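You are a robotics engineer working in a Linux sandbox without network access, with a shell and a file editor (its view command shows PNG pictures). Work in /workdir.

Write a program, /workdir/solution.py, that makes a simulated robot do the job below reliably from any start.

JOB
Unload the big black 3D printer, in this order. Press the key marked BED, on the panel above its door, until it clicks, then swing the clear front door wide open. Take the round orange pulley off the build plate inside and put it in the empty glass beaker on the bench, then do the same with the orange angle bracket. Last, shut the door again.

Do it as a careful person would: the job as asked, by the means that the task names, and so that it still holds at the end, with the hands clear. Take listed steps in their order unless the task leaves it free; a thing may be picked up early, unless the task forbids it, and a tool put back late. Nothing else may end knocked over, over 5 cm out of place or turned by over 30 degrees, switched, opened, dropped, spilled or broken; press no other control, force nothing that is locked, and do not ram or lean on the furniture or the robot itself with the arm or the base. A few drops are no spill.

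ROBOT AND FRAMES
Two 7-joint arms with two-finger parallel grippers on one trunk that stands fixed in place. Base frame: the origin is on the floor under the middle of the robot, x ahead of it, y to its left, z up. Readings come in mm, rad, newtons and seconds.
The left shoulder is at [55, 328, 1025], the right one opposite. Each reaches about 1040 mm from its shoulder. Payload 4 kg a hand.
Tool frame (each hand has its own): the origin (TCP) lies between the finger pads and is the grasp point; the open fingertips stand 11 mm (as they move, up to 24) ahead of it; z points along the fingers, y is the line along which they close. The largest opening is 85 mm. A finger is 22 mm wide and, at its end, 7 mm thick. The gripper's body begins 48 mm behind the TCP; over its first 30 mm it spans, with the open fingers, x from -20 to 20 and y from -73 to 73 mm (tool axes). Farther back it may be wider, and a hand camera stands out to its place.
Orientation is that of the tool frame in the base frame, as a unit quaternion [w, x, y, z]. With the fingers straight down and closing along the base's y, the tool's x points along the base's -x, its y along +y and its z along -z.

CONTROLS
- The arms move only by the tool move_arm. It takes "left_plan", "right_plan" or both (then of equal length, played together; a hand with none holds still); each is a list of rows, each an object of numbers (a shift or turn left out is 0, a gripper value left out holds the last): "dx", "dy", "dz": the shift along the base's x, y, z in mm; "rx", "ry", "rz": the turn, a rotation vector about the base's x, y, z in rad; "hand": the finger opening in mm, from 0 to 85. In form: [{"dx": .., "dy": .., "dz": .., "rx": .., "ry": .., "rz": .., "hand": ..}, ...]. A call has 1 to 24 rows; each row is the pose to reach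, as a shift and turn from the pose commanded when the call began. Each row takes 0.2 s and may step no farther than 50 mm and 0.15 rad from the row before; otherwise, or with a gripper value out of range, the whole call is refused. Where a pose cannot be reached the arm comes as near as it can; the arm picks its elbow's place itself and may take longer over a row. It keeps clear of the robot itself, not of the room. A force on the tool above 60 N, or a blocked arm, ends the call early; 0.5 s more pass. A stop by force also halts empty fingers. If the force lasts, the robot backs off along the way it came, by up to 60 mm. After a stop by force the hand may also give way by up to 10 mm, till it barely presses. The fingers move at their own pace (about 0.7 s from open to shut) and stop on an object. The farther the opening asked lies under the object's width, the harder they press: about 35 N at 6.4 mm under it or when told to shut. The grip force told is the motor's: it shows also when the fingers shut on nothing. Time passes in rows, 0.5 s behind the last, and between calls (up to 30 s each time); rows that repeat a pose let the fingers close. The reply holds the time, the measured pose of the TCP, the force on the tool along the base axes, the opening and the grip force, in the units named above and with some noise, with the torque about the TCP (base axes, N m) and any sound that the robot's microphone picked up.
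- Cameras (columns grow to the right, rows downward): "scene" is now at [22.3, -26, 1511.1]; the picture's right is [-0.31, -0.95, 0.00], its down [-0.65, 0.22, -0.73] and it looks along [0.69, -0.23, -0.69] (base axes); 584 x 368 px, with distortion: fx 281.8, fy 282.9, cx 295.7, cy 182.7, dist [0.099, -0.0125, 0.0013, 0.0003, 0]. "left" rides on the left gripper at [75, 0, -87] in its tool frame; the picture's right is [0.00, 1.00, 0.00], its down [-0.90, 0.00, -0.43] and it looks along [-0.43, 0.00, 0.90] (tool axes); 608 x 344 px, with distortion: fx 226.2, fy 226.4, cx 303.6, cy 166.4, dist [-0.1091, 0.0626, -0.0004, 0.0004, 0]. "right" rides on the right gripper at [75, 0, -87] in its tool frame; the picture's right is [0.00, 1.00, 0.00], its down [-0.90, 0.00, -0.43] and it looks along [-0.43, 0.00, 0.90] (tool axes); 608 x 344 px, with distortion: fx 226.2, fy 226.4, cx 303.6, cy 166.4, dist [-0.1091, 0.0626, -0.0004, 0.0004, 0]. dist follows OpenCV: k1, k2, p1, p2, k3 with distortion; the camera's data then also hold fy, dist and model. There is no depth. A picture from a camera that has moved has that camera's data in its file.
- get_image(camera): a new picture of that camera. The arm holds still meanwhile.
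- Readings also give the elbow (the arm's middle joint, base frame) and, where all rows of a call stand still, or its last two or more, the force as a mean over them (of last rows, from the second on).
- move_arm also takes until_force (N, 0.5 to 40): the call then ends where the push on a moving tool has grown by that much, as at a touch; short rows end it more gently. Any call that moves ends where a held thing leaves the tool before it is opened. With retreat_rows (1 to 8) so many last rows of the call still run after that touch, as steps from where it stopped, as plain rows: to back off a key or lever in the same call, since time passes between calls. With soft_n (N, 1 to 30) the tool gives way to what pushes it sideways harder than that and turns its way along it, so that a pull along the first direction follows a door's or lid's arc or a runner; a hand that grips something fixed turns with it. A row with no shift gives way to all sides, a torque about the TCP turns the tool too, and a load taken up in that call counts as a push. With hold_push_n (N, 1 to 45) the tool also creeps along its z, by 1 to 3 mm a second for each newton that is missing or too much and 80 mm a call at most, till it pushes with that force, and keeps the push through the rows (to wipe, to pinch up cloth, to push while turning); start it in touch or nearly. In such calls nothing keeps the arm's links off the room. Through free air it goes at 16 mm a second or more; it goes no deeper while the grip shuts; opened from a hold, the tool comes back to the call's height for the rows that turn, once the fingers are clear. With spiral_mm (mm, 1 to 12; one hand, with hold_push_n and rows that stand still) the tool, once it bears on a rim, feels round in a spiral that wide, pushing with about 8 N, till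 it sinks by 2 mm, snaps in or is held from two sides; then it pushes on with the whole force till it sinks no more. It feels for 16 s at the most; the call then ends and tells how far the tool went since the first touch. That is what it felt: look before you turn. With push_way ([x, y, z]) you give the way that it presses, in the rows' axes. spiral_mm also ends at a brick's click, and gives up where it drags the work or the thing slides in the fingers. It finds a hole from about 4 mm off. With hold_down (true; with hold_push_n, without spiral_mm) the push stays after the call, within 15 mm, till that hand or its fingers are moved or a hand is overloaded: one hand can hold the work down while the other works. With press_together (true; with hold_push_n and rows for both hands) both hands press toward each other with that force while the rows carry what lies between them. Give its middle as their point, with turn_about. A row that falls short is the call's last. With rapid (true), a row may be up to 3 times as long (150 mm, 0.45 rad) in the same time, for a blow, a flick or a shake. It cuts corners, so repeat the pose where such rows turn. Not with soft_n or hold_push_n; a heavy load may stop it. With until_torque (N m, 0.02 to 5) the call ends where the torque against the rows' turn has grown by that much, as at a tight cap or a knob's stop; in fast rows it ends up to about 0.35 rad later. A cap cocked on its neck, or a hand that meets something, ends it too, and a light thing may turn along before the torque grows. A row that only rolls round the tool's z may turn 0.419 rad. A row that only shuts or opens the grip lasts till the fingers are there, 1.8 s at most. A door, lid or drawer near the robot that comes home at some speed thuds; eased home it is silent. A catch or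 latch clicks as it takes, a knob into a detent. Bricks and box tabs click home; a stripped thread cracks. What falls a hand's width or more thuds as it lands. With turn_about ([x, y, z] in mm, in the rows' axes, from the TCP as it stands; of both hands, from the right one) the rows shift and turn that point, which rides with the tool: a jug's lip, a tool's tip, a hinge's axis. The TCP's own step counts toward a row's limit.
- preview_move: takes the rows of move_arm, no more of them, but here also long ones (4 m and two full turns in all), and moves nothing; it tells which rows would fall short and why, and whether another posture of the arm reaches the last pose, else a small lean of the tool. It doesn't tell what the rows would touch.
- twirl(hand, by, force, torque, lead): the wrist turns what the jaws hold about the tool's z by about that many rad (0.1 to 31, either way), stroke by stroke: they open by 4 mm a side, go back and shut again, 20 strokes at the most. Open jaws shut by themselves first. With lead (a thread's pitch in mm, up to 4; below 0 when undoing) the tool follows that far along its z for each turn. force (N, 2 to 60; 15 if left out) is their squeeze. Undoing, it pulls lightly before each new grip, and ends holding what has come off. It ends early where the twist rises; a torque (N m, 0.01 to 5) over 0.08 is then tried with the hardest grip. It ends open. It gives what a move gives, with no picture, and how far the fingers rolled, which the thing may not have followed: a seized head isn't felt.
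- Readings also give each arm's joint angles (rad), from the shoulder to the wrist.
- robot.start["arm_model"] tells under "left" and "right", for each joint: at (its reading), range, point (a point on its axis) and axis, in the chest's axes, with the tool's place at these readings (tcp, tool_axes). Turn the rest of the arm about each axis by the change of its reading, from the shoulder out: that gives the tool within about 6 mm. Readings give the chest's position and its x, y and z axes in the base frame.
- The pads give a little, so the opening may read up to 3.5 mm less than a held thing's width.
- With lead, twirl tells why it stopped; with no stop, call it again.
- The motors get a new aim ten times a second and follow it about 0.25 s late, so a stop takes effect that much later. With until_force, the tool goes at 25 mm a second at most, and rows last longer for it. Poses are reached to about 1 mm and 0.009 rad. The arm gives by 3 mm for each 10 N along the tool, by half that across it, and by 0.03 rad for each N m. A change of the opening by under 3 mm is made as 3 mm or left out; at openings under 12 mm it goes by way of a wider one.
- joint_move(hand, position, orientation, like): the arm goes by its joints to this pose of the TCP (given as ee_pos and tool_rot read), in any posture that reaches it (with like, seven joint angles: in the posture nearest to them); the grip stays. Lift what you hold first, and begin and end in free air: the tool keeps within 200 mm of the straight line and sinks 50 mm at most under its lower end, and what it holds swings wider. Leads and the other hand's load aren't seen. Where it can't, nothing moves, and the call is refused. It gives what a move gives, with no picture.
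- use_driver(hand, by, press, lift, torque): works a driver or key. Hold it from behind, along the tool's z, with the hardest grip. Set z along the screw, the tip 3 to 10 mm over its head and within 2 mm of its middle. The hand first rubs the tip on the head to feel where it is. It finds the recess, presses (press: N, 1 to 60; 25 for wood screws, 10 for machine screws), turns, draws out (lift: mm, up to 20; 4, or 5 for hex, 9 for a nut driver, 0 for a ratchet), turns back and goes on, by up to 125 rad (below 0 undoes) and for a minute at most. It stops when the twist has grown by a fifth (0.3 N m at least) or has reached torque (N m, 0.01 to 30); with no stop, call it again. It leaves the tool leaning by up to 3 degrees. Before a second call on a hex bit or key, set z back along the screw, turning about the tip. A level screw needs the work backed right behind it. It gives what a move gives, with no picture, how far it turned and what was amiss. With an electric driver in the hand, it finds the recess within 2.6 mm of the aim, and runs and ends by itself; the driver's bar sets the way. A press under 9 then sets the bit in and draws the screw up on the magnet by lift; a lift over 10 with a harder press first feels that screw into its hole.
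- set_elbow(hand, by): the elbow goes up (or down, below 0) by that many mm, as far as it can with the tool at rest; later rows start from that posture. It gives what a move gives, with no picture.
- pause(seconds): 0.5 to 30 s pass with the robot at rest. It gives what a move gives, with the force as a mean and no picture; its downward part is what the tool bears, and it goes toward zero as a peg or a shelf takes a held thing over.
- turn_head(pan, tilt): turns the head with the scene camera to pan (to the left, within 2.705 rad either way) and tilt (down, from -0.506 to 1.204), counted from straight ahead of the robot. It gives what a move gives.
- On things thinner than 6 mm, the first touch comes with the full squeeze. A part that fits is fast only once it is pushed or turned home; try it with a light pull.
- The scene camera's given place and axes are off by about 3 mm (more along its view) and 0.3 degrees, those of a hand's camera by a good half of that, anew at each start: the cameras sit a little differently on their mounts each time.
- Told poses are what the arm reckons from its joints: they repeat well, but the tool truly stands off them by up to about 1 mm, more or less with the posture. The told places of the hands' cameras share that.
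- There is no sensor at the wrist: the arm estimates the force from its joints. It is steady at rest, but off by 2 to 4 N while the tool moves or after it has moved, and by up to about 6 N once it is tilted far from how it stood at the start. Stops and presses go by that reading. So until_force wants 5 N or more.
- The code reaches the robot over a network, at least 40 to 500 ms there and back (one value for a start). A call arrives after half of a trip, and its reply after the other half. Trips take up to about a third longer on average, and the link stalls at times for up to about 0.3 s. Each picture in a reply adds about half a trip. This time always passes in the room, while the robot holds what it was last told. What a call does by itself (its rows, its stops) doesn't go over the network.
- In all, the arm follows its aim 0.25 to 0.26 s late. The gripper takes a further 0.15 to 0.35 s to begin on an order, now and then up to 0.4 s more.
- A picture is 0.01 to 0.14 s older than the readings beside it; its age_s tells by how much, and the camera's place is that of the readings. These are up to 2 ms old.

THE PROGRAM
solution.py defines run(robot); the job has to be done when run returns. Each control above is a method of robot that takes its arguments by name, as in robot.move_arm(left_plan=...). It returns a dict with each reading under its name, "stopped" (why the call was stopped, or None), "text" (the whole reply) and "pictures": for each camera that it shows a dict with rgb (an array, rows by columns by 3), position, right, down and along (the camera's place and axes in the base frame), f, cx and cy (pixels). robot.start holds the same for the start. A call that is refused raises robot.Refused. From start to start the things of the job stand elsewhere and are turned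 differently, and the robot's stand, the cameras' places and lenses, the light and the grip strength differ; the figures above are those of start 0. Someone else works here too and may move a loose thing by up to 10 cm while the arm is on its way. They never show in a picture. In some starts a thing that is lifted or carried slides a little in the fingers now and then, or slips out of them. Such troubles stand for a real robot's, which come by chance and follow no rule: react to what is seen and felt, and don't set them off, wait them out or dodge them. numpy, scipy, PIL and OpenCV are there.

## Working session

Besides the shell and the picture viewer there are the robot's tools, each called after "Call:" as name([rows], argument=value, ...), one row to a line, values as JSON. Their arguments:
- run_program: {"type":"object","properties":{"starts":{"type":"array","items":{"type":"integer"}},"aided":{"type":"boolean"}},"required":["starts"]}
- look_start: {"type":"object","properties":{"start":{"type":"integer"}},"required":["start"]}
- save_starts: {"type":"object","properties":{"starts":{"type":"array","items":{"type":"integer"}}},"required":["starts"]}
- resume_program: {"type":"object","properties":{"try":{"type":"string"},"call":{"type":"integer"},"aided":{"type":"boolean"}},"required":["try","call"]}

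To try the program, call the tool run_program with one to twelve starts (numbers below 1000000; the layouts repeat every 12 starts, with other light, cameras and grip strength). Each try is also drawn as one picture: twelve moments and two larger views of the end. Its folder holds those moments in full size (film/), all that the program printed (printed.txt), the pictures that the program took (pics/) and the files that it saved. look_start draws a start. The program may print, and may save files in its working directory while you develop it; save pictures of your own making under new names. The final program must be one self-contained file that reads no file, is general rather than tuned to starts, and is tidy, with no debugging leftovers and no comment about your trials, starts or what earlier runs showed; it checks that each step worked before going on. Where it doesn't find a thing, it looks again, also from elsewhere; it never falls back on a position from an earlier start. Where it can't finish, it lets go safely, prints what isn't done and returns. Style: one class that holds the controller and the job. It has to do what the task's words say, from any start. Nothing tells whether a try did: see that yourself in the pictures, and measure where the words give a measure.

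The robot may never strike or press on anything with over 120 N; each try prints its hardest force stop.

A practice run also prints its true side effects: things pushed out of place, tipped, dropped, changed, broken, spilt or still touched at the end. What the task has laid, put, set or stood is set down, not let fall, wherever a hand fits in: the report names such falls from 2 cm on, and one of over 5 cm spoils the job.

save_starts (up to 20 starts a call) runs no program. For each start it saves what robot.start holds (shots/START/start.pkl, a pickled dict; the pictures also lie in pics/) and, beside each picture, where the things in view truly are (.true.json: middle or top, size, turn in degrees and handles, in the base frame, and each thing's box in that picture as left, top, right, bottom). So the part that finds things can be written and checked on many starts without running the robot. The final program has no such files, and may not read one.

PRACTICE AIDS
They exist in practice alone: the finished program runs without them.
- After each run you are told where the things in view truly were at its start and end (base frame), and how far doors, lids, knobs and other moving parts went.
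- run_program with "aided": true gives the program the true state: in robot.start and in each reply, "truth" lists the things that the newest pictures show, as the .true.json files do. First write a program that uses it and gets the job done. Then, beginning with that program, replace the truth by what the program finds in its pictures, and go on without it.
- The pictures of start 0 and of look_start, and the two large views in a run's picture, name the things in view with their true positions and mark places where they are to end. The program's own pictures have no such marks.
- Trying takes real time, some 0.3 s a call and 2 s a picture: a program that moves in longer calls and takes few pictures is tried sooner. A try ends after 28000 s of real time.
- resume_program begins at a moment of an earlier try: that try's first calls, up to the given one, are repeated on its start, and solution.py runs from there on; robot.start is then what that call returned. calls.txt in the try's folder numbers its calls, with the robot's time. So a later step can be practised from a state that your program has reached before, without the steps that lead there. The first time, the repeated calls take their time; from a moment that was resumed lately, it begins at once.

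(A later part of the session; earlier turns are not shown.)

```bash
cd /workdir/dev; cat a_head.py b_parts.py | cut -c1-140
```

```text
import itertools

import cv2
import numpy as np
from scipy import ndimage, optimize
from scipy.spatial.distance import cdist
from scipy.spatial.transform import Rotation

HANDS = ("left", "right")
OTHER = {"left": "right", "right": "left"}

# The printer's frame: origin on the floor under the door's hinge, x into the printer, y to the left.
BENCH_Z, FLOOR_Z, PLATE_Z = 810.0, 862.0, 914.0
DOOR_WIDTH, DOOR_TOP, DOOR_MID_X = 376.0, 1163.0, 4.0
HANDLE = np.array([-7.0, -361.0, 1055.0])
KEY_Y = (-114.0, -137.0, -160.0, -198.0, -222.0)
KEY_X, KEY_Z, KEY_RADIUS = -5.0, 1213.0, 9.0

# Keep-out boxes as x, y and z ranges.
ROOM_BOXES = [
    [(12, 900), (-520, 2500), (0, 810)],       # bench
    [(0, 545), (0, 42), (810, 1310)],          # printer: left wall
    [(0, 545), (-418, -376), (810, 1310)],     # right wall
    [(-5, 545), (-376, 0), (1163, 1312)],      # panel and roof
    [(0, 545), (-376, 0), (810, 863)],         # floor
    [(78, 330), (-300, -76), (865, 914)],      # bed
    [(330, 545), (-376, 0), (865, 1163)],      # back
    [(110, 400), (-462, 86), (1240, 1275)],    # carrying handles
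    [(10, 900), (-2500, -520), (0, 1270)],     # shelf to the right
    [(90, 900), (-2500, -540), (1270, 1700)],  # what stands on it
    [(-540, 60), (-1550, -880), (0, 720)],     # tool chest
    [(-320, -40), (-1250, -900), (0, 1220)],   # model on it
    [(92, 172), (228, 338), (1015, 1160)],     # display hand
    [(100, 165), (257, 322), (810, 1015)],     # its arm
    [(-10, 900), (360, 2500), (810, 880)],     # flat things on the bench
    [(140, 900), (560, 2500), (810, 1080)],    # cartons
    [(400, 900), (300, 2500), (810, 1400)],    # display stand
    [(640, 900), (-2500, 2500), (0, 2500)],    # window
]
BESIDE_PRINTER_BOX = [[(12, 400), (42, 360), (810, 908)]]
DOOR_BOXES = [[(1, 7), (-DOOR_WIDTH, 0), (862, DOOR_TOP)], [(-16, 2), (-365, -357), (1010, 1100)]]
CROSSBAR_BOX = [[(-90, 165), (-470, 470), (0, 742)]]

# The robot as balls. Trunk: base frame. Arm: from joint, to joint, share of the way. Hand: tool frame.
TRUNK_BALLS = np.array([(-60, 0, z, 85) for z in range(780, 1460, 55)] + [(-20, 0, 1510, 120)]
                       + [(60, y, z, 52) for y in (-330, 330) for z in (780, 850, 920)], float)
ARM_BALLS = [(1, 3, 0.0, 66), (1, 3, 0.18, 54), (1, 3, 0.34, 50), (1, 3, 0.5, 50), (1, 3, 0.66, 50),
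             (1, 3, 0.82, 54), (1, 3, 1.0, 64), (3, 5, 0.22, 54), (3, 5, 0.42, 46), (3, 5, 0.62, 42),
             (3, 5, 0.8, 46), (3, 5, 1.0, 54)]
HAND_BALLS = [(0, 0, -260, 48), (0, 0, -215, 43), (0, 0, -172, 43), (0, 0, -126, 42),
              (52, -25, -158, 26), (52, 25, -158, 26), (80, 0, -98, 26), (-42, 0, -100, 26),
              (0, -20, -72, 26), (0, 20, -72, 26)]
CAMERA_ON_TOOL, CLEAR_SIGHT = np.array([75.0, 0.0, -87.0]), np.array([-0.18, 0.0, 0.984])
MOUNT_SPREAD = np.array([1.8, 1.8, 4.0, 0.2, 0.2, 0.2])
ARM_MARGIN, HAND_MARGIN, FINGER_MARGIN, SELF_MARGIN = 18.0, 9.0, 2.0, 22.0
JOINT_MARGIN, LEAST_AGILITY, GREATEST_SWIVEL = 0.12, 0.09, 70.0


def unit(v):
    v = np.asarray(v, float)
    return v / np.linalg.norm(v, axis=-1, keepdims=True)


def shift(x=0.0, y=0.0, z=0.0):
    T = np.eye(4)
    T[:3, 3] = x, y, z
    return T


def turn(axis, degrees):
    T = np.eye(4)
    T[:3, :3] = Rotation.from_euler(axis, degrees, degrees=True).as_matrix()
    return T


def apply(T, points):
    return np.asarray(points, float) @ T[:3, :3].T + T[:3, 3]


def aim(point, yaw, pitch, roll=0.0):
    """Tool pose at a point, fingers along yaw and pitched down; at roll 0 the camera is on top."""
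    return shift(*point) @ turn("z", yaw) @ turn("y", 90 + pitch) @ turn("z", 180 + roll)


def door_frame(angle):
    return turn("z", -angle)


def rotation_between(A, B):
    """Rotation vectors that turn the poses A into the poses B."""
    return Rotation.from_matrix(B[..., :3, :3] @ np.swapaxes(A[..., :3, :3], -1, -2)).as_rotvec()


def blend(A, B, share):
    T = np.eye(4)
    T[:3, :3] = Rotation.from_rotvec(share * rotation_between(A, B)).as_matrix() @ A[:3, :3]
    T[:3, 3] = A[:3, 3] + share * (B[:3, 3] - A[:3, 3])
    return T


def line(A, B, steps):
    return [blend(A, B, (i + 1) / steps) for i in range(steps)]


def tip_reach(gap):
    """How far the fingertips stand ahead of the TCP at this opening."""
    return float(np.interp(gap, [0, 20, 44, 65, 85], [24, 24, 22, 18, 11]))


def finger_balls(gap):
    """Balls round the fingers' links and round their pads, in the tool frame."""
    tip, half = tip_reach(gap), gap / 2
    knuckle = np.interp(gap, [0, 44, 85], [52, 60, 64])
    links = [(0, s * y, z, r) for s in (-1, 1) for y, z, r in
             ((half + 7, tip - 46, 14), (half + 22, tip - 53, 14),
              ((half + 22 + knuckle) / 2, tip - 72, 15), (knuckle, tip - 92, 15))]
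    pads = [(x, s * (half + 4), tip - back, 6) for s in (-1, 1) for x in (-6, 6) for back in (5, 21)]
    return links, pads


def box_distance(points, boxes):
    """Distance from each point to the nearest box, below 0 inside."""
    boxes = np.asarray(boxes, np.float32)
    middle, half = boxes.mean(2), (boxes[..., 1] - boxes[..., 0]) / 2
    points = points.astype(np.float32)
    dx, dy, dz = (np.abs(points[..., k, None] - middle[:, k]) - half[:, k] for k in range(3))
    outside = np.sqrt(np.maximum(dx, 0) ** 2 + np.maximum(dy, 0) ** 2 + np.maximum(dz, 0) ** 2)
    return (outside + np.minimum(np.maximum(np.maximum(dx, dy), dz), 0)).min(-1)


def ball_distance(points, balls):
    """Distance from each point to the nearest ball."""
    squared = (points ** 2).sum(-1)[..., None] + (balls[:, :3] ** 2).sum(-1) - 2 * points @ balls[:, :3].T
    return (np.sqrt(np.maximum(squared, 0)) - balls[:, 3]).min(-1)




def box_corners(xs, ys, zs):
    return np.array(list(itertools.product(xs, ys, zs)), float)


# The parts as convex pieces, with the origin in the middle of the face they were printed on.
CIRCLE = np.array([(np.cos(a), np.sin(a), 0) for a in np.linspace(0, 2 * np.pi, 24, endpoint=False)])
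SHAPES = {
    "pulley": [np.vstack([r * CIRCLE + (0, 0, low), r * CIRCLE + (0, 0, high)])
               for r, low, high in ((22, 0, 4), (17, 4, 16), (22, 16, 20))],
    "bracket": [box_corners((-15, 15), (20, 25), (0, 35)), box_corners((-15, 15), (-25, 25), (0, 4)),
                np.array([(x, y, z) for x in (-2, 2) for y, z in ((20, 4), (20, 28), (-15, 4))], float)],
}
# The ways in which each part can lie, as the direction that then points down.
RESTS = {"pulley": [(0, 0, -1), (1, 0, 0)], "bracket": [(0, 0, -1), (0, 1, 0), (1, 0, 0), (-1, 0, 0), (0, -31, 45)]}
# What a part can lie on: x range, y range and height of the build plate, the printer's floor and the bench.
SUPPORTS = [((70, 318), (-308, -68), PLATE_Z), ((0, 110), (-376, 0), FLOOR_Z), ((12, 400), (42, 400), BENCH_Z)]
BEAKER_INNER, BEAKER_OUTER, BEAKER_RIM_Z = 33.0, 36.0, BENCH_Z + 95
RIM_RADIUS = (BEAKER_INNER + BEAKER_OUTER) / 2
# How far a part may shift and turn from a guess: on a level support, and between the fingers (tool axes).
ON_SUPPORT, SLIDING, IN_FINGERS = (30, 30, 0, 0, 0, 40), (30, 30, 0, 0, 0, 0), (5, 1, 5, 3, 10, 3)
# Ways in which a held part may have slipped: along the tool's x and z, and round the pads in degrees.
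SLIPS = [(x, z, swing) for swing in (0, -20, 20, -45, 45) for x, z in ((0, 0), (-12, 0), (0, -12), (-12, 8), (10, 0))]
SIDE_STIFFNESS = 6.7
DOOR_OPEN, GREATEST_DEPTH = 110.0, 46.0
LAST=[] #DBG

# Attitudes of the tool (yaw, pitch, roll) from which a hand's camera looks at things.
PANEL_SIGHTS = list(itertools.product((-25, 0, 25), (10, 25, 40), (0, 180)))
PLATE_SIGHTS = list(itertools.product((-25, 0, 25), (15, 25, 35), (0,)))
SIGHTS_FROM_ABOVE = list(itertools.product(range(-180, 180, 30), (50, 65, 80), (0,)))
# Pitch and roll of the tool with which a part may be lowered into the beaker.
LEANS = list(itertools.product((20, 30, 40, 45, 50, 55, 60, 70, 80, 90), range(-180, 180, 15)))

# The panel's looks: y range, z range and colour of its frame, band, key plate, display, lettering and logo.
PANEL_PAINT = [
    ((-418, 42), (1163, 1310), (0.20, 0.20, 0.20)), ((-372, -1), (1163, 1263), (0.24, 0.34, 0.36)),
    ((-242, -11.7), (1178, 1246), (0.55, 0.55, 0.53)), ((-92.7, -16.7), (1195.2, 1233.2), (0.15, 0.15, 0.15)),
    ((-90.2, -19.2), (1197.7, 1230.7), (0.57, 0.62, 0.53)), ((-335, -266), (1211, 1220), (0.46, 0.5, 0.5)),
    ((-323, -266), (1195, 1202), (0.48, 0.52, 0.52)),
] + [((-362.3 + 2 * k, -341.3 - 2 * k), (1206.3 + 5.8 * k, 1210.3 + 5.8 * k), (0.65, 0.65, 0.65)) for k in range(4)]
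PANEL_MIDDLE = np.array([0.0, -188.0, 1213.0])
# Patches of the panel that serve as landmarks: middle, half width, half height.
LANDMARKS = [((-2, -20, 1213), 22, 25), ((-2, -85, 1213), 16, 25), ((-2, -137, 1213), 36, 15),
             ((-2.5, -210, 1213), 26, 15), ((1, -352, 1216), 15, 15)]


def panel_pattern(points, blur):
    """What the panel shows on a grid of its points; blur is in steps of that grid."""
    y, z = points[..., 1], points[..., 2]
    pattern = np.zeros(points.shape, np.float32)
    for (y0, y1), (z0, z1), colour in PANEL_PAINT:
        pattern[(y0 < y) & (y < y1) & (z0 < z) & (z < z1)] = colour
    for key_y in KEY_Y:
        pattern[np.hypot(y - key_y, z - KEY_Z) < KEY_RADIUS] = 0.25
    return cv2.GaussianBlur(pattern, (0, 0), blur)


def upright_grid(middle, half_y, half_z, step):
    """Points of an upright plane in rows and columns, as seen from the front."""
    y, z = np.meshgrid(np.arange(-half_y, half_y + 0.01, step), np.arange(-half_z, half_z + 0.01, step))
    return middle - np.stack([0 * y, y, z], -1)


# A view is a picture with "pose", the camera's frame (x right, y down, z along), and its lens.

def project(view, points):
    """The pixels at which a view shows these points; far outside for those that it can't show."""
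    local = (np.asarray(points, float) - view["pose"][:3, 3]) @ view["pose"][:3, :3]
    x, y = (local[..., k] / np.maximum(local[..., 2], 1) for k in (0, 1))
    k1, k2, p1, p2, k3 = view["dist"]
    r2 = x * x + y * y
    radial = 1 + r2 * (k1 + r2 * (k2 + r2 * k3))
    bent = np.stack([x * radial + 2 * p1 * x * y + p2 * (r2 + 2 * x * x),
                     y * radial + 2 * p2 * x * y + p1 * (r2 + 2 * y * y)], -1)
    pixels = bent * view["lens"].diagonal()[:2] + view["lens"][:2, 2]
    return np.where(((r2 < 3.5) & (local[..., 2] > 1))[..., None], pixels, -1e3)


def sight_lines(view, pixels):
    flat = cv2.undistortPoints(np.asarray(pixels, float).reshape(-1, 1, 2), view["lens"], view["dist"])[:, 0]
    return unit(np.c_[flat, np.ones(len(flat))] @ view["pose"][:3, :3].T)


def sample(view, image, points, outside=0.0):
    """An image of a view, read at a grid of points."""
    pixels = project(view, points).astype(np.float32)
    return cv2.remap(image.astype(np.float32, copy=False), pixels, None, cv2.INTER_LINEAR, borderValue=(outside,) * 3)


def hidden_by(view, balls):
    """Mask of the pixels that these balls cover."""
    height, width = view["rgb"].shape[:2]
    pixels = np.stack(np.meshgrid(np.arange(1.5, width, 4), np.arange(1.5, height, 4)), -1)
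    centres = balls[:, :3] - view["pose"][:3, 3]
    along = sight_lines(view, pixels) @ centres.T
    covered = ((along > 0) & ((centres ** 2).sum(1) - along ** 2 < balls[:, 3] ** 2)).any(1)
    return cv2.resize(covered.reshape(pixels.shape[:2]).astype(np.float32), (width, height)) > 0.5


def search_panel(view):
    """Where the printer stands in the view's frame: its frame there and how well its panel matches."""
    height = np.array([0, 0, 1232])
    pattern = panel_pattern(upright_grid(PANEL_MIDDLE * (1, 1, 0) + height, 208, 64, 1), 4)
    image = np.minimum(view["rgb"], 0.8)
    image[view["hidden"]] = 0.3
    image = cv2.GaussianBlur(image, (0, 0), 1)
    eye = view["pose"][:3, 3] * (1, 1, 0)
    heading = np.degrees(np.arctan2(view["pose"][1, 2], view["pose"][0, 2]))
    strip, coarse, found = upright_grid(height, 904, 64, 8), pattern[::8, ::8].copy(), []
    for yaw, distance in itertools.product(heading + np.arange(-70, 71, 7), np.arange(150, 1100, 12)):
        plane = shift(*eye) @ turn("z", yaw) @ shift(x=distance)
        match = cv2.matchTemplate(sample(view, image, apply(plane, strip), 0.3), coarse, cv2.TM_CCOEFF_NORMED)[0]
        found.append((match.max(), plane @ shift(y=696 - 8 * match.argmax())))
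    points, fine = upright_grid(height, 208, 64, 4), pattern[::4, ::4]

    def moved(frame, change):
        return frame @ shift(*change[:2]) @ turn("z", change[2] / 3)

    def mismatch(change, frame):
        placed = apply(moved(frame, change), points)
        seen = sample(view, view["hidden"], placed, 1) < 0.1
        if seen.mean() < 0.35:
            return 1.0
        a, b = sample(view, image, placed)[seen], fine[seen]
        a, b = a - a.mean(0), b - b.mean(0)
        return -(a * b).sum() / np.sqrt((a * a).sum() * (b * b).sum() + 1e-9) * seen.mean() ** 0.1

    fits = [(optimize.minimize(mismatch, np.zeros(3), (frame,), "Nelder-Mead",
                               options={"initial_simplex": 6 * np.eye(4, 3), "xatol": 0.2, "fatol": 1e-3}), frame)
            for _, frame in sorted(found, key=lambda item: -item[0])[:12]]
    fit, frame = min(fits, key=lambda item: item[0].fun)
    return moved(frame, fit.x) @ shift(y=-PANEL_MIDDLE[1]), -fit.fun


def find_landmarks(view, reach):
    """The panel's landmarks within this reach of where they are expected: their points and pixels."""
    def peak(a, b, c):
        return (a - c) / (2 * (a - 2 * b + c) - 1e-9)

    grey, found = view["rgb"].mean(2), []
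    for middle, half_y, half_z in LANDMARKS:
        pattern = panel_pattern(upright_grid(middle, half_y, half_z, 0.5), 2).mean(2)
        around = sample(view, grey, upright_grid(middle, half_y + reach, half_z + reach, 0.5))
        match = cv2.matchTemplate(around, pattern, cv2.TM_CCOEFF_NORMED)
        i, j = np.add(np.unravel_index(match[1:-1, 1:-1].argmax(), np.subtract(match.shape, 2)), 1)
        seen = np.add(middle, (0, reach - (j + peak(*match[i, j - 1:j + 2])) / 2,
                               reach - (i + peak(*match[i - 1:i + 2, j])) / 2))
        if match[i, j] > 0.62 and sample(view, np.ones_like(grey), upright_grid(seen, half_y, half_z, 2)).min() > 0.99:
            found.append((*middle, *project(view, seen)))
    return np.reshape(found, (-1, 5))


def orange_masks(view):
    """The pixels that have the parts' colour, also where a lamp's glare pales it, and those that have
    only a tinge of it, as in deep shade."""
    rgb = cv2.GaussianBlur(view["rgb"] ** 2, (0, 0), 0.6)
    greys = rgb[(rgb.min(2) > 0.65 * rgb.max(2)) & (rgb.max(2) > 0.08) & (rgb.max(2) < 0.9)]
    cast = np.median(np.vstack([greys / greys[:, :1], np.ones(3)]), 0)
    red, green, blue = np.moveaxis(rgb / cast, 2, 0)
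    excess = red - green
    redness = excess / (red + 0.03)
    strong = redness[(redness > 0.35) & (excess > 0.06)]
    least = max(0.26, 0.6 * np.percentile(strong, 75)) if strong.size else 1
    warmth = rgb[..., 0] - rgb[..., 2]
    glaring = (red > 0.75) & (excess > 0.13) & (excess > 0.3 * (red - blue + 0.08)) & (warmth > 0.08)
    blur, glow = (share * cv2.dilate(excess, np.ones((size, size))) for share, size in ((0.5, 3), (0.17, 41)))
    orange = ((redness > least) | glaring) & (excess > np.maximum(0.03, np.maximum(blur, glow)))
    overexposed = (red > 0.93) & (warmth > 0.3)
    if overexposed.mean() < 0.04:
        orange = ndimage.binary_propagation(orange, mask=orange | overexposed)
    return orange, (redness > 0.11 + 0.25 * red) & ~orange


def outlines(view):
    """The outlines of a view's orange patches as pixels, without those at the picture's edge or at the robot."""
    unsure = ndimage.binary_dilation(view["hidden"], iterations=2, border_value=1)
    contours, _ = cv2.findContours(view["orange"].astype(np.uint8), cv2.RETR_EXTERNAL, cv2.CHAIN_APPROX_NONE)
    kept = [c[~unsure[c[:, 0, 1], c[:, 0, 0]], 0].astype(float) for c in contours if cv2.contourArea(c) > 25]
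    return [pixels for pixels in kept if len(pixels) > 15]


def outside_part(view, name, pose, pixels):
    """How far each pixel lies outside the silhouette of a part in this pose, below 0 inside."""
    distances = []
    for piece in SHAPES[name]:
        corners = project(view, apply(pose, piece))
        hull = corners[cv2.convexHull(corners.astype(np.float32), returnPoints=False)[:, 0]]
        edges = np.roll(hull, -1, 0) - hull
        normals = edges[:, ::-1] * (1, -1) / (np.linalg.norm(edges, axis=1, keepdims=True) + 1e-9)
        distances.append((pixels @ normals.T - (hull * normals).sum(1)).max(1))
    return np.min(distances, 0)


def part_match(view, name, pose):
    """From 0 to 1: how well the orange pixels agree with a part in this pose. None if it is hardly in sight."""
    corners = project(view, apply(pose, np.vstack(SHAPES[name])))
    low = np.maximum(corners.min(0) - 6, 0).astype(int)
    high = np.minimum(corners.max(0) + 7, view["rgb"].shape[1::-1]).astype(int)
    u, v = (a.ravel() for a in np.meshgrid(np.arange(low[0], high[0]), np.arange(low[1], high[1])))
    distance = outside_part(view, name, pose, np.c_[u, v])
    inside, around = distance < -0.5, (distance > 1) & (distance < 6)
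    orange, shown = view["orange"][v, u], ~view["hidden"][v, u]
    if corners.min() < -200 or (inside & shown).sum() < max(40, 0.04 * inside.sum()):
        return None
    found = (orange + 0.7 * view["tinged"][v, u])[inside & shown].sum()
    return found / ((inside & shown).sum() + (around & shown & orange).sum())


def fit_part(views, name, pose, frame, spreads):
    """Fits a part's pose to the views' outlines. It may shift (mm) and turn (degrees) along the axes of
    the frame by about the spreads. Gives the pose and how well it matches."""
    spreads, middle = np.array(spreads, float), apply(pose, np.vstack(SHAPES[name])).mean(0)
    free = np.flatnonzero(spreads)

    def moved(x):
        change = np.zeros(6)
        change[free] = x * spreads[free]
        T = shift(*(middle + frame[:3, :3] @ change[:3]))
        T[:3, :3] = Rotation.from_rotvec(frame[:3, :3] @ np.radians(change[3:])).as_matrix()
        return T @ shift(*-middle) @ pose

    def misfits(x, near, scale):
        off = np.concatenate([outside_part(view, name, moved(x), pixels) + 0.5 for view, pixels in zip(views, near)])
        return np.r_[off / np.sqrt(1 + (off / scale) ** 2) * np.sqrt(40 / len(off)), x]

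    x = np.zeros(len(free))
    for scale in (5, 1.5):
        near = [pixels[np.abs(outside_part(view, name, moved(x), pixels)) < 3 * scale]
                for view in views for pixels in [np.vstack([np.empty((0, 2))] + view["outlines"])]]
        if sum(map(len, near)) < 15:
            return pose, 0.0
        x = optimize.least_squares(misfits, x, args=(near, scale), method="lm", ftol=1e-3, max_nfev=120).x
    matches = [m for m in (part_match(view, name, moved(x)) for view in views) if m is not None]
    return moved(x), np.mean(matches) if matches else 0.0


def lying(name, down, yaw):
    """A part's pose when it lies with this direction down, turned by yaw, with its middle over the origin."""
    T = np.eye(4)
    T[:3, :3] = Rotation.align_vectors([(0, 0, -1)], [unit(down)])[0].as_matrix()
    points = apply(T, np.vstack(SHAPES[name]))
    return turn("z", yaw) @ shift(*-points.mean(0)[:2], -points[:, 2].min()) @ T


def search_part(views, name):
    """The pose in which the views show a part lying, or None. In doubt, it lies as it was printed."""
    best = (0.83, None)
    for down in RESTS[name]:
        guesses, doubt = [], 0.08 * (down != RESTS[name][0])
        for view, (xs, ys, z) in itertools.product(views, SUPPORTS):
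            for pixels in view["outlines"]:
                eye, ray = view["pose"][:3, 3], sight_lines(view, pixels.mean(0))[0]
                x, y, _ = eye + ray * (z + 12 - eye[2]) / min(ray[2], -0.01)
                if xs[0] < x < xs[1] and ys[0] < y < ys[1]:
                    poses = [shift(x, y, z) @ lying(name, down, yaw) for yaw in range(0, 360, 20)]
                    misfit = [np.abs(outside_part(view, name, pose, pixels)).mean() for pose in poses]
                    guesses += [(misfit[k], poses[k]) for k in np.argsort(misfit)[:3]]
        for _, guess in sorted(guesses, key=lambda item: item[0])[:12]:
            pose, match = fit_part(views, name, guess, np.eye(4), ON_SUPPORT)
            best = max(best, (match - doubt, pose), key=lambda item: item[0])
        if best[0] > 0.93:
            break
    LAST.append(best[0]) #DBG
    return best[1]


def in_free_sight(view, points):
    """Which points of a grid are in the picture and hidden neither by the robot nor by a part."""
    return sample(view, view["hidden"] | view["orange"], points, 1) < 0.01


def search_rim(views, around, reach):
    """Looks for the beaker's rim, a thin dark ring, within this reach of a point. Gives what fit_rim gives."""
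    side = np.arange(-reach - 45, reach + 46.0)
    grid = np.stack(np.meshgrid(around[0] + side, around[1] + side, [BEAKER_RIM_Z], indexing="ij"), -1)[:, :, 0]
    radius = np.hypot(*np.meshgrid(*[np.arange(-45, 46.0)] * 2))
    ring, flanks = (np.exp(-0.5 * (np.abs(radius - RIM_RADIUS) - off) ** 2).astype(np.float32) for off in (0, 4.5))
    total = 0
    for view in views:
        grey = cv2.GaussianBlur(sample(view, view["rgb"].mean(2), grid), (0, 0), 0.7)
        closed = cv2.morphologyEx(grey, cv2.MORPH_CLOSE, cv2.getStructuringElement(cv2.MORPH_ELLIPSE, (7, 7)))
        lines = np.minimum((closed - grey) / (closed + 0.2), 0.1) * in_free_sight(view, grid)
        total = total + cv2.matchTemplate(lines, ring / ring.sum() - flanks / flanks.sum(), cv2.TM_CCORR)
    i, j = np.unravel_index(total.argmax(), total.shape)
    return fit_rim(views, grid[i + 45, j + 45, :2])


def fit_rim(views, middle):
    """Refines the rim's middle. Gives it, the share of the rim in sight, and the share of that which is found."""
    angles, offsets = np.linspace(0, 2 * np.pi, 72, endpoint=False), np.arange(-8, 8.1, 0.25)
    outward = np.c_[np.cos(angles), np.sin(angles)]
    for _ in range(2):
        flat = middle + outward[:, None] * (RIM_RADIUS + offsets)[:, None]
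        points = np.dstack([flat, np.full(flat.shape[:2], BEAKER_RIM_Z)])
        grey = np.vstack([sample(view, cv2.GaussianBlur(view["rgb"].mean(2), (0, 0), 0.6), points) for view in views])
        shown = np.vstack([in_free_sight(view, points[:, 16:-16]) for view in views]).all(1)
        grey = ndimage.uniform_filter1d(grey, 7)
        flank = np.minimum(grey[:, :-28], grey[:, 28:])
        dip = (flank - grey[:, 14:-14]) / (flank + 0.2)
        off, ways = offsets[14:-14][dip.argmax(1)], np.tile(outward, (len(views), 1))
        dark = shown & (dip.max(1) > 0.02)
        step = optimize.least_squares(lambda x: np.r_[ways[dark] @ x - off[dark], 0.2 * x], np.zeros(2),
                                      loss="cauchy", f_scale=0.7).x
        middle = middle + step
    found = dark & (np.abs(ways @ step - off) < 1.5)
    LAST.append(np.median(off[found]) if found.any() else 0) #DBG
    return middle, shown.mean(), found.sum() / max(shown.sum(), 1)


def orange_in_beaker(view, beaker):
    """Mask of the orange pixels that lie within the beaker's silhouette."""
    ends = np.vstack([BEAKER_OUTER * CIRCLE + (*beaker, z) for z in (BENCH_Z, BEAKER_RIM_Z)])
    inside = np.zeros(view["orange"].shape, np.uint8)
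    cv2.fillConvexPoly(inside, cv2.convexHull(project(view, ends).astype(np.int32)), 1)
    return view["orange"] & (inside > 0)


def pinches(name, part):
    """Where the fingers can close across a lying part: a point, the line of closing (part's frame), the width."""
    if name == "pulley":
        flat = abs(part[2, 2]) > 0.9
        return [((0, 0, 10), CIRCLE[:12], 44) if flat else ((0, 0, 10), [(0, 0, 1)], 20)]
    if abs(part[2, 0]) > 0.9:
        return [((0, 0, 2), [(0, 1, 0)], 50), ((0, 22.5, 17.5), [(0, 0, 1)], 35)]
    return [((0, 20, 4), [(1, 0, 0)], 30)]


def grasps(name, part, pitch):
    """Ways to take a lying part with the fingers so pitched: the width, and tool poses that hold it alike,
    each with a cost. Fingers that come askew turn the part as they close; the first pose is a straight one."""
    sin, cos = np.sin(np.radians(pitch)), np.cos(np.radians(pitch))
    support, ways = apply(part, np.vstack(SHAPES[name]))[:, 2].min(), []
    if name == "bracket" and part[2, 2] > 0.9:
        by_wall = aim((7, 0, 28), 0, pitch) @ shift(-1.5, 0, -0.7)
        ways += [(5, [(part @ shift(-9 * way, 22.5) @ turn("z", 90 - 90 * way + askew) @ by_wall, abs(askew) / 20)
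                      for askew in (0, -10, 10, -20, 20)]) for way in (1, -1)]
    for point, lines, width in pinches(name, part):
        x, y, z = apply(part, point)
        across = np.array(lines) @ part[:3, :3].T
        tip = aim((2.5 + 11 * sin, 0, 11 * cos), 0, pitch)
        sides = [[shift(x, y, max(z - 8, support + 3)) @ turn("z", yaw + side) @ tip
                  for yaw in np.degrees(np.arctan2(across[:, 1], across[:, 0]))] for side in (-90, 90)]
        alike = [sides[0] + sides[1]] if name == "pulley" else sides
        ways += [(width, [(tip, 0) for tip in tips]) for tips in alike]
    return [(width, [(tip @ shift(z=-tip_reach(width)), cost) for tip, cost in tips]) for width, tips in ways]


def release_pose(points, gap, pitch, roll):
    """The tool pose, from the middle of the beaker's rim, that has the held points as deep in it as the hand
    allows. With it that depth and the part's play to the glass."""
    pads = [(x, s * (gap / 2 + 3.7), tip_reach(gap) - back, 4)
            for s in (-1, 1) for x in (-8, 0, 8) for back in range(3, 40, 7)]
    balls, T = np.array(HAND_BALLS + finger_balls(gap)[0] + pads, float), aim((0, 0, 0), 0, pitch, roll)
    held, centres = apply(T, points), apply(T, balls[:, :3])
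    middle, radius = cv2.minEnclosingCircle(held[:, :2].astype(np.float32))
    off_wall, reach = np.abs(np.linalg.norm(centres[:, :2] - middle, axis=1) - RIM_RADIUS), balls[:, 3] + 6
    over_rim = np.sqrt(np.maximum(reach ** 2 - off_wall ** 2, 0)) - centres[:, 2]
    height = over_rim[off_wall < reach].max(initial=-held[:, 2].min() - GREATEST_DEPTH)
    return shift(-middle[0], -middle[1], height) @ T, -height - held[:, 2].min(), BEAKER_INNER - radius
```

```bash
cd /workdir/dev; cat c_plan.py d_move.py | cut -c1-140
```

```text
class PrinterUnloader:
    def __init__(self, robot):
        self.robot = robot
        self.state = dict(robot.start)
        self.rng = np.random.default_rng(0)
        self.models = {hand: self.read_arm_model(hand) for hand in HANDS}
        self.to_base = np.eye(4)
        self.to_room = np.eye(4)
        self.door = 0.0
        self.beaker = None
        self.load = {hand: None for hand in HANDS}
        self.parked = {hand: False for hand in HANDS}
        self.parking = {hand: self.joints(hand) for hand in HANDS}
        self.heard = ""
        self.mounts = {camera: np.zeros(6) for camera in HANDS + ("scene",)}
        self.sightings = []
        self.way_back = None
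        self.aimed = {hand: self.tool(hand) for hand in HANDS}

    # ---------------------------------------------------------------- kinematics

    def read_arm_model(self, hand):
        model = self.state["arm_model"][hand]
        chest = shift(*self.state["chest position"])
        chest[:3, :3] = np.array(self.state["chest axes"]).T
        tool = shift(*model["tcp"])
        tool[:3, :3] = Rotation.from_matrix(np.array(model["tool_axes"]).T).as_matrix()
        axes = unit(np.array(model["axis"]) @ chest[:3, :3].T)
        low, high = np.array(model["range"]).T
        return {"at": np.array(model["at"]), "low": low, "high": high, "tool": chest @ tool, "axes": axes,
                "points": apply(chest, model["point"]), "cross": [np.cross(np.eye(3), a) for a in axes]}

    def set_printer(self, to_base):
        self.to_base, self.to_room = to_base, np.linalg.inv(to_base)

    def joints(self, hand):
        return np.array(self.state[hand + "_joint angles"], float)

    def gap(self, hand):
        return float(self.state[hand + "_finger_gap"])

    def tool(self, hand):
        w, x, y, z = self.state[hand + "_tool_rot"]
        T = shift(*self.state[hand + "_ee_pos"])
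        T[:3, :3] = Rotation.from_quat([x, y, z, w]).as_matrix()
        return self.to_room @ T

    def chain(self, hand, Q):
        """Joint points, joint axes and tool pose for each posture."""
        model, Q = self.models[hand], np.atleast_2d(Q)
        R = np.tile(self.to_room[:3, :3], (len(Q), 1, 1))
        t = np.tile(self.to_room[:3, 3], (len(Q), 1))
        points, axes = np.empty((2, len(Q), 7, 3))
        for j, K in enumerate(model["cross"]):
            points[:, j], axes[:, j] = R @ model["points"][j] + t, R @ model["axes"][j]
            angle = (Q[:, j] - model["at"][j])[:, None, None]
            R = R @ (np.eye(3) + np.sin(angle) * K + (1 - np.cos(angle)) * (K @ K))
            t = points[:, j] - R @ model["points"][j]
        T = np.tile(np.eye(4), (len(Q), 1, 1))
        T[:, :3, :3], T[:, :3, 3] = R, t
        return points, axes, T @ model["tool"]

    @staticmethod
    def joint_effects(points, axes, T):
        """The tool's shift (in units of 300 mm) and turn for a turn of each joint."""
        return np.concatenate([np.cross(axes, T[:, None, :3, 3] - points) / 300, axes], 2)

    def agility(self, hand, Q):
        """How far each posture is from a singular one, in which the arm can't hold the tool steady."""
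        Jt = self.joint_effects(*self.chain(hand, Q))
        return np.sqrt(np.abs(np.linalg.eigvalsh(np.swapaxes(Jt, 1, 2) @ Jt)[:, 0]))

    def swivel(self, hand, Q):
        """By how many degrees the elbow is swung aside from straight up; the arm shuns postures with much."""
        shoulder, elbow, wrist = np.moveaxis(self.chain(hand, Q)[0][:, 1::2], 1, 0)
        normal, level = (unit(np.cross(wrist - shoulder, way)) for way in (elbow - shoulder, (0, 0, 1)))
        return np.degrees(np.arccos(np.clip((normal * level).sum(1), -1, 1)))

    def solve(self, hand, goals, Q, rounds):
        """Postures that reach the goals by the least joint motion from Q, and which of them got there."""
        model, Q = self.models[hand], np.array(np.atleast_2d(Q), float)
        goals = np.broadcast_to(goals, (len(Q), 4, 4))
        size, active = np.ones(len(Q)), np.arange(len(Q))
        for _ in range(rounds):
            if not len(active):
                break
            points, axes, T = self.chain(hand, Q[active])
            error = np.hstack([(goals[active, :3, 3] - T[:, :3, 3]) / 300, rotation_between(T, goals[active])])
            size[active] = np.linalg.norm(error, axis=1)
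            Jt = self.joint_effects(points, axes, T)
            damping = (1e-5 + 0.05 * size[active] ** 2)[:, None, None] * np.eye(6)
            step = Jt @ np.linalg.solve(np.swapaxes(Jt, 1, 2) @ Jt + damping, error[..., None])
            Q[active] = np.clip(Q[active] + step[..., 0], model["low"], model["high"])
            active = active[size[active] > 1e-3]
        return Q, size < 3e-3

    def joint_room(self, hand, Q):
        model = self.models[hand]
        return np.minimum(Q - model["low"], model["high"] - Q).min(-1)

    # ---------------------------------------------------------------- clearance

    def hand_balls(self, hand, T, gap, touching=False):
        """Centres (per tool pose), radii and wanted margins of the balls round a hand and its load."""
        fine, pads = finger_balls(gap)
        if not touching:
            fine = fine + pads + ([] if self.load[hand] is None else [self.load[hand]])
        balls = np.array(HAND_BALLS + fine, float)
        centres = balls[:, :3] @ np.swapaxes(T[:, :3, :3], 1, 2) + T[:, None, :3, 3]
        return centres, balls[:, 3], np.repeat([HAND_MARGIN, FINGER_MARGIN], [len(HAND_BALLS), len(fine)])

    def arm_balls(self, hand, Q, gap, touching=False):
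        """The same for the whole arm, per posture."""
        points, _, T = self.chain(hand, Q)
        centres, radii, margins = self.hand_balls(hand, T, gap, touching)
        on_arm = np.stack([points[:, a] * (1 - share) + points[:, b] * share for a, b, share, _ in ARM_BALLS], 1)
        return (np.concatenate([on_arm, centres], 1), np.r_[[ball[3] for ball in ARM_BALLS], radii],
                np.r_[[ARM_MARGIN] * len(ARM_BALLS), margins])

    def room_clearance(self, centres, radii, margins, door, touching):
        distance = np.minimum(box_distance(centres, ROOM_BOXES + ([] if touching else BESIDE_PRINTER_BOX)),
                              box_distance(apply(door_frame(-door), centres), DOOR_BOXES))
        return distance - radii - margins

    def clearances(self, hand, Q, gap=None, door=None, touching=False, partner_parked=False):
        """Per posture, the room in mm that each ball has beyond its margin, to the room and to the robot.
        The pads may touch if so told."""
        centres, radii, margins = self.arm_balls(hand, Q, self.gap(hand) if gap is None else gap, touching)
        room = self.room_clearance(centres, radii, margins, self.door if door is None else door, touching)
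        other = OTHER[hand]
        other_centres, other_radii, _ = self.arm_balls(
            other, self.parking[other] if partner_parked else self.joints(other), self.gap(other))
        body = np.vstack([np.c_[apply(self.to_room, TRUNK_BALLS[:, :3]), TRUNK_BALLS[:, 3]],
                          np.c_[other_centres[0], other_radii]])
        free = np.minimum(ball_distance(centres[:, 3:], body),
                          box_distance(apply(self.to_base, centres[:, 3:]), CROSSBAR_BOX)) - radii[3:]
        wrist = len(ARM_BALLS) - 1
        own = np.linalg.norm(centres[:, wrist:, None] - centres[:, None, :5], axis=-1) - radii[wrist:, None] - radii[:5]
        return np.hstack([room, free - SELF_MARGIN, own.min(2) - SELF_MARGIN])

    # ---------------------------------------------------------------- planning

    def rate_postures(self, hand, Q, **situation):
        """1 where a posture has ample room to the world and to the joints' ends, below 0 where it has too little."""
        return np.minimum.reduce([np.ones(len(Q)), self.clearances(hand, Q, **situation).min(1) / 20,
                                  (self.joint_room(hand, Q) - JOINT_MARGIN) / 0.25,
                                  (self.agility(hand, Q) - LEAST_AGILITY) / 0.1,
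                                  (GREATEST_SWIVEL - self.swivel(hand, Q)) / 18])

    def follow(self, hand, paths, Q, doors=None, **situation):
        """Plays tool paths from the postures Q as the arm would: worst rating on the way and last posture."""
        Q, rating = np.array(np.atleast_2d(Q), float), np.ones(len(paths))
        for k in range(paths.shape[1]):
            alive = np.flatnonzero(rating > -1)
            if not len(alive):
                break
            if doors is not None:
                situation["door"] = doors[k]
            reached, ok = self.solve(hand, paths[alive, k], Q[alive], 5)
            ok &= np.abs(reached - Q[alive]).max(1) < 0.5
            Q[alive] = reached
            rating[alive] = np.where(ok, np.minimum(rating[alive], self.rate_postures(hand, reached, **situation)), -9)
        return rating, Q

    def rank_strokes(self, hand, paths, costs=None, seeds=2000, **situation):
        """For alternative tool paths: (cost, index, first posture, last posture) of those that work, best first."""
        paths, model = np.array(paths), self.models[hand]
        fitting, touching = np.arange(len(paths)), situation.get("touching", False)
        for k in (-1, 0):
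            if len(fitting):
                balls = self.hand_balls(hand, paths[fitting, k], situation.get("gap", self.gap(hand)), touching)
                room = self.room_clearance(*balls, situation.get("doors", [self.door])[k], touching)
                fitting = fitting[room.min(1) >= 0]
        if not len(fitting):
            return []
        index = np.repeat(fitting, max(12, seeds // len(fitting)))
        Q = self.rng.uniform(model["low"], model["high"], (len(index), 7))
        Q[:, 1] *= 0.6
        Q, ok = self.solve(hand, paths[index, 0], Q, 25)
        ok &= self.joint_room(hand, Q) > JOINT_MARGIN
        index, Q = index[ok], Q[ok]
        rating, last = self.follow(hand, paths[index], Q, **situation)
        travel = np.abs(Q - self.joints(hand))
        cost = 1 - rating + (0.08 if self.load[hand] is None else 0.5) * travel.max(1) + 0.03 * travel.sum(1)
        if costs is not None:
            cost += np.asarray(costs)[index]
        return [(cost[k], index[k], Q[k], last[k]) for k in np.argsort(cost) if rating[k] >= 0]

    def works(self, hand, path, **situation):
        """Whether the arm can follow this tool path from the posture that it is in."""
        return self.follow(hand, np.array([path]), self.joints(hand), **situation)[0][0] > -0.25

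    def hands_for(self, paths, costs=None, **situation):
        """The hands that can follow one of these tool paths, the better one first."""
        best = {hand: self.rank_strokes(hand, paths, costs, partner_parked=True, **situation) for hand in HANDS}
        return sorted((hand for hand in HANDS if best[hand]), key=lambda h: best[h][0][0] + 0.3 * self.parked[h])

    def parking_paths(self, hand):
        side = 1 if hand == "left" else -1
        spots = [(60 + 330 * np.cos(a), side * 330 * (1 + np.sin(a)), z) for a in (1.5, 1.9, 2.3) for z in (1150, 1280)]
        return [[self.to_room @ aim(spot, yaw, 75)] for spot in spots for yaw in (-90, 0, 90, 180)]

    def choose_parking(self):
        for hand in HANDS:
            for _, _, posture, _ in self.rank_strokes(hand, self.parking_paths(hand))[:1]:
                self.parking[hand] = posture

    def plan_transit(self, hand, goal):
        """Postures from here to the goal with free straight legs between them, or None."""
        ends = np.array([self.joints(hand), goal])
        end_room = np.minimum(self.clearances(hand, ends), 15) - 2
        agility = min(LEAST_AGILITY, 0.8 * self.agility(hand, ends).min())
        end_swivel = self.swivel(hand, ends).max() + 4
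        for extra, swivel in ((20, 55), (6, 55), (6, GREATEST_SWIVEL + 10)):
            def allowed(Q):
                away = np.abs(Q[:, None] - ends).max(2, keepdims=True)
                need = np.minimum((end_room + 60 * np.maximum(away - 0.08, 0)).min(1), extra)
                return ((self.clearances(hand, Q) >= need).all(1) & (self.agility(hand, Q) >= agility)
                        & (self.swivel(hand, Q) <= max(swivel, end_swivel)))

            def free(a, b):
                Q = np.linspace(a, b, int(np.linalg.norm(b - a) / 0.03) + 5)
                return allowed(Q[2::5]).all() and allowed(Q).all()

            if free(*ends):
                return list(ends)
            route = self.grow_trees(self.models[hand], ends, allowed, free)
            if route is not None:
                return self.shorten(route, free)
        return None

    def grow_trees(self, model, ends, allowed, free):
        """Grows a tree of postures from each end till they meet; gives the way through them, or None."""
        nodes, parents = [ends[:1], ends[1:]], [[None], [None]]

        def branch(side, node):
            return [] if node is None else branch(side, parents[side][node]) + [nodes[side][node]]

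        for n in range(120):
            side = n % 2
            mine, theirs = nodes[side], nodes[1 - side]
            centres = np.vstack([self.rng.choice(mine, 10), self.rng.choice(theirs, 6)])
            targets = np.clip(centres + self.rng.normal(0, 0.3 + n / 150, centres.shape),
                              model["low"] + 0.15, model["high"] - 0.15)
            near = cdist(targets, mine).argmin(1)
            way = targets - mine[near]
            step = unit(way) * np.minimum(np.linalg.norm(way, axis=1), 0.5)[:, None] / 16
            Q = mine[near, None] + step[:, None] * np.arange(1, 17)[:, None]
            steps = np.cumprod(allowed(Q.reshape(-1, 7)).reshape(-1, 16), 1).sum(1)
            grown = np.flatnonzero(steps > 2)
            if not len(grown):
                continue
            new = Q[grown, steps[grown] - 2]
            nodes[side] = np.vstack([mine, new])
            parents[side] += near[grown].tolist()
            apart = cdist(new, theirs)
            for k in np.argsort(apart.min(1))[:4]:
                if free(new[k], theirs[apart[k].argmin()]):
                    route = branch(side, len(mine) + k) + branch(1 - side, apart[k].argmin())[::-1]
                    return route[::-1] if side else route
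        return None

    def shorten(self, route, free):
        for _ in range(80):
            a, b = np.sort(self.rng.uniform(0, len(route) - 1, 2))
            i, j = int(a), int(b)
            p, q = route[i] + (a - i) * (route[i + 1] - route[i]), route[j] + (b - j) * (route[j + 1] - route[j])
            if j > i and free(p, q):
                route = route[:i + 1] + [p, q] + route[j + 1:]
        kept = [0]
        while kept[-1] < len(route) - 1:
            kept.append(next(j for j in range(len(route) - 1, kept[-1], -1)
                             if j == kept[-1] + 1 or free(route[kept[-1]], route[j])))
        return [route[k] for k in kept]

    # ---------------------------------------------------------------- motion

    def call(self, control, **arguments):
        reply = getattr(self.robot, control)(**arguments)
        self.state.update(reply)
        self.heard = str(reply.get("heard", ""))
        return reply

    def force(self, hand):
        return self.to_room[:3, :3] @ self.state[hand + "_force"]

    def move(self, hand, poses, gap=None, speed=30.0, turn_speed=0.1, rest=0, **options):
        """Goes through the poses on straight lines, speed in mm a row. Returns why it stopped, or None."""
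        way, last = [], self.aimed[hand]
        for goal in poses:
            goal = self.to_base @ goal
            steps = max(np.linalg.norm(goal[:3, 3] - last[:3, 3]) / speed,
                        np.linalg.norm(rotation_between(last, goal)) / turn_speed, 1)
            way += line(last, goal, int(np.ceil(steps - 1e-6)))
            last = goal
        way += [last] * rest
        for k in range(0, len(way), 24):
            origin, rows = self.aimed[hand], []
            for T in way[k:k + 24]:
                values = np.r_[T[:3, 3] - origin[:3, 3], rotation_between(origin, T)]
                rows.append(dict(zip(("dx", "dy", "dz", "rx", "ry", "rz"), values.tolist())))
                if gap is not None:
                    rows[-1]["hand"] = float(gap)
            reply = self.call("move_arm", **{hand + "_plan": rows}, **options)
            short = next((str(v) for key, v in reply.items() if "out of reach" in key), None)
            if reply["stopped"] or short:
                if not options: self.show(hand,'   MOVE STOPPED %s %s'%(short,self.heard)) #DBG
                self.aimed[hand] = self.to_base @ self.tool(hand)
                return reply["stopped"] or short
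            self.aimed[hand] = T
        return None

    def grip(self, hand, gap):
        self.move(hand, [], gap=gap, rest=4)
        return self.gap(hand)

    def hop(self, hand, q):
        T = self.to_base @ self.chain(hand, q)[2][0]
        x, y, z, w = Rotation.from_matrix(T[:3, :3]).as_quat().tolist()
        reply = self.call("joint_move", hand=hand, position=T[:3, 3].tolist(), orientation=[w, x, y, z],
                          like=q.tolist())
        self.aimed[hand] = self.to_base @ self.tool(hand) if reply["stopped"] else T
        print(hand,*q.round(3),*self.joints(hand),file=open('hops.txt','a')) #DBG
        return reply["stopped"]

    def split_leg(self, hand, a, b):
        """Postures from a to b, so close together that the tool goes nearly straight from each to the next."""
        T = self.chain(hand, [a, (a + b) / 2, b])[2]
        straight = blend(T[0], T[2], 0.5)
        swerve = np.linalg.norm(rotation_between(T[1], straight))
        if (np.abs(b - a).max() < 1.0 and np.linalg.norm(T[1, :3, 3] - straight[:3, 3]) < 30
                and (self.load[hand] is None or swerve < 0.035)):
            return [b]
        return self.split_leg(hand, a, (a + b) / 2) + self.split_leg(hand, (a + b) / 2, b)

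    def plan_steps(self, hand, goal):
        """The postures to go through on the way to a goal, or None. With a load, the shortest of several ways."""
        ways = []
        for _ in range(1 if self.load[hand] is None else 4):
            route = self.plan_transit(hand, goal)
            if route is None:
                break
            ways.append(route[:1] + [q for a, b in zip(route, route[1:]) for q in self.split_leg(hand, a, b)])
        return min(ways, key=lambda way: len(way) + 4 * np.abs(np.diff(way, axis=0)).max(1).sum(), default=None)

    def transit(self, hand, goal):
        """Goes by the joints to a posture, and plans anew where the arm strays. Tells whether it got there."""
        for _ in range(4):
            steps = self.plan_steps(hand, goal)
            if steps is None:
                self.log('   no route') #DBG
                return False
            for planned, q in zip(steps, steps[1:]):
                room, planned_room = (self.clearances(hand, np.linspace(start, q, 12)).min(0)
                                      for start in (self.joints(hand), planned))
                if (room < np.minimum(planned_room - 3, 5)).any():
                    self.log('   STRAYED',hand,room.min(),planned_room.min()) #DBG
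                    break
                try:
                    if self.hop(hand, q):
                        self.show(hand,'   HOP STOPPED '+self.heard) #DBG
                        return False
                    if self.heard or np.abs(self.joints(hand)-q).max()>0.3: self.log('   HOP',hand,q,self.joints(hand)-q,self.heard) #DBG
                except self.robot.Refused:
                    self.log('   REFUSED',hand,self.joints(hand),q) #DBG
                    break
            else:
                return True
        return False

    def begin(self, hand, paths, costs=None, seeds=2500, **situation):
        """Goes to the beginning of the best of these tool paths that works. Gives its index, or None."""
        tried = []
        for _, index, first, _ in self.rank_strokes(hand, paths, costs, seeds, **situation):
            if any(np.abs(first - other).max() < 0.35 for other in tried):
                continue
            if self.transit(hand, first) and self.works(hand, paths[index], **situation):
                return index
            self.log('   BEGIN failed',hand,index,np.abs(self.joints(hand)-first).max()) #DBG
            tried.append(first)
            if len(tried) == 6 or self.lost_load(hand):
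                break
        self.log('   NO STROKE',hand,len(tried)) #DBG
        return None

    def lost_load(self, hand):
        """Whether the part that this hand carried has just left it."""
        lost = self.load[hand] is not None and self.grip(hand, 0) < 2
        if lost:
            self.load[hand] = None
            self.log('   LOST LOAD',hand,self.tool(hand)[:3,3]) #DBG
        return lost

    def park(self, hand):
        """Takes an arm out of the way, to its own side of the robot."""
        if not self.parked[hand] and self.begin(hand, self.parking_paths(hand)) is None:
            raise RuntimeError(f"the {hand} arm finds no way back")
        self.parked[hand], self.parking[hand] = True, self.joints(hand)

    def take_turn(self, hand):
        self.park(OTHER[hand])
        self.parked[hand] = False
```

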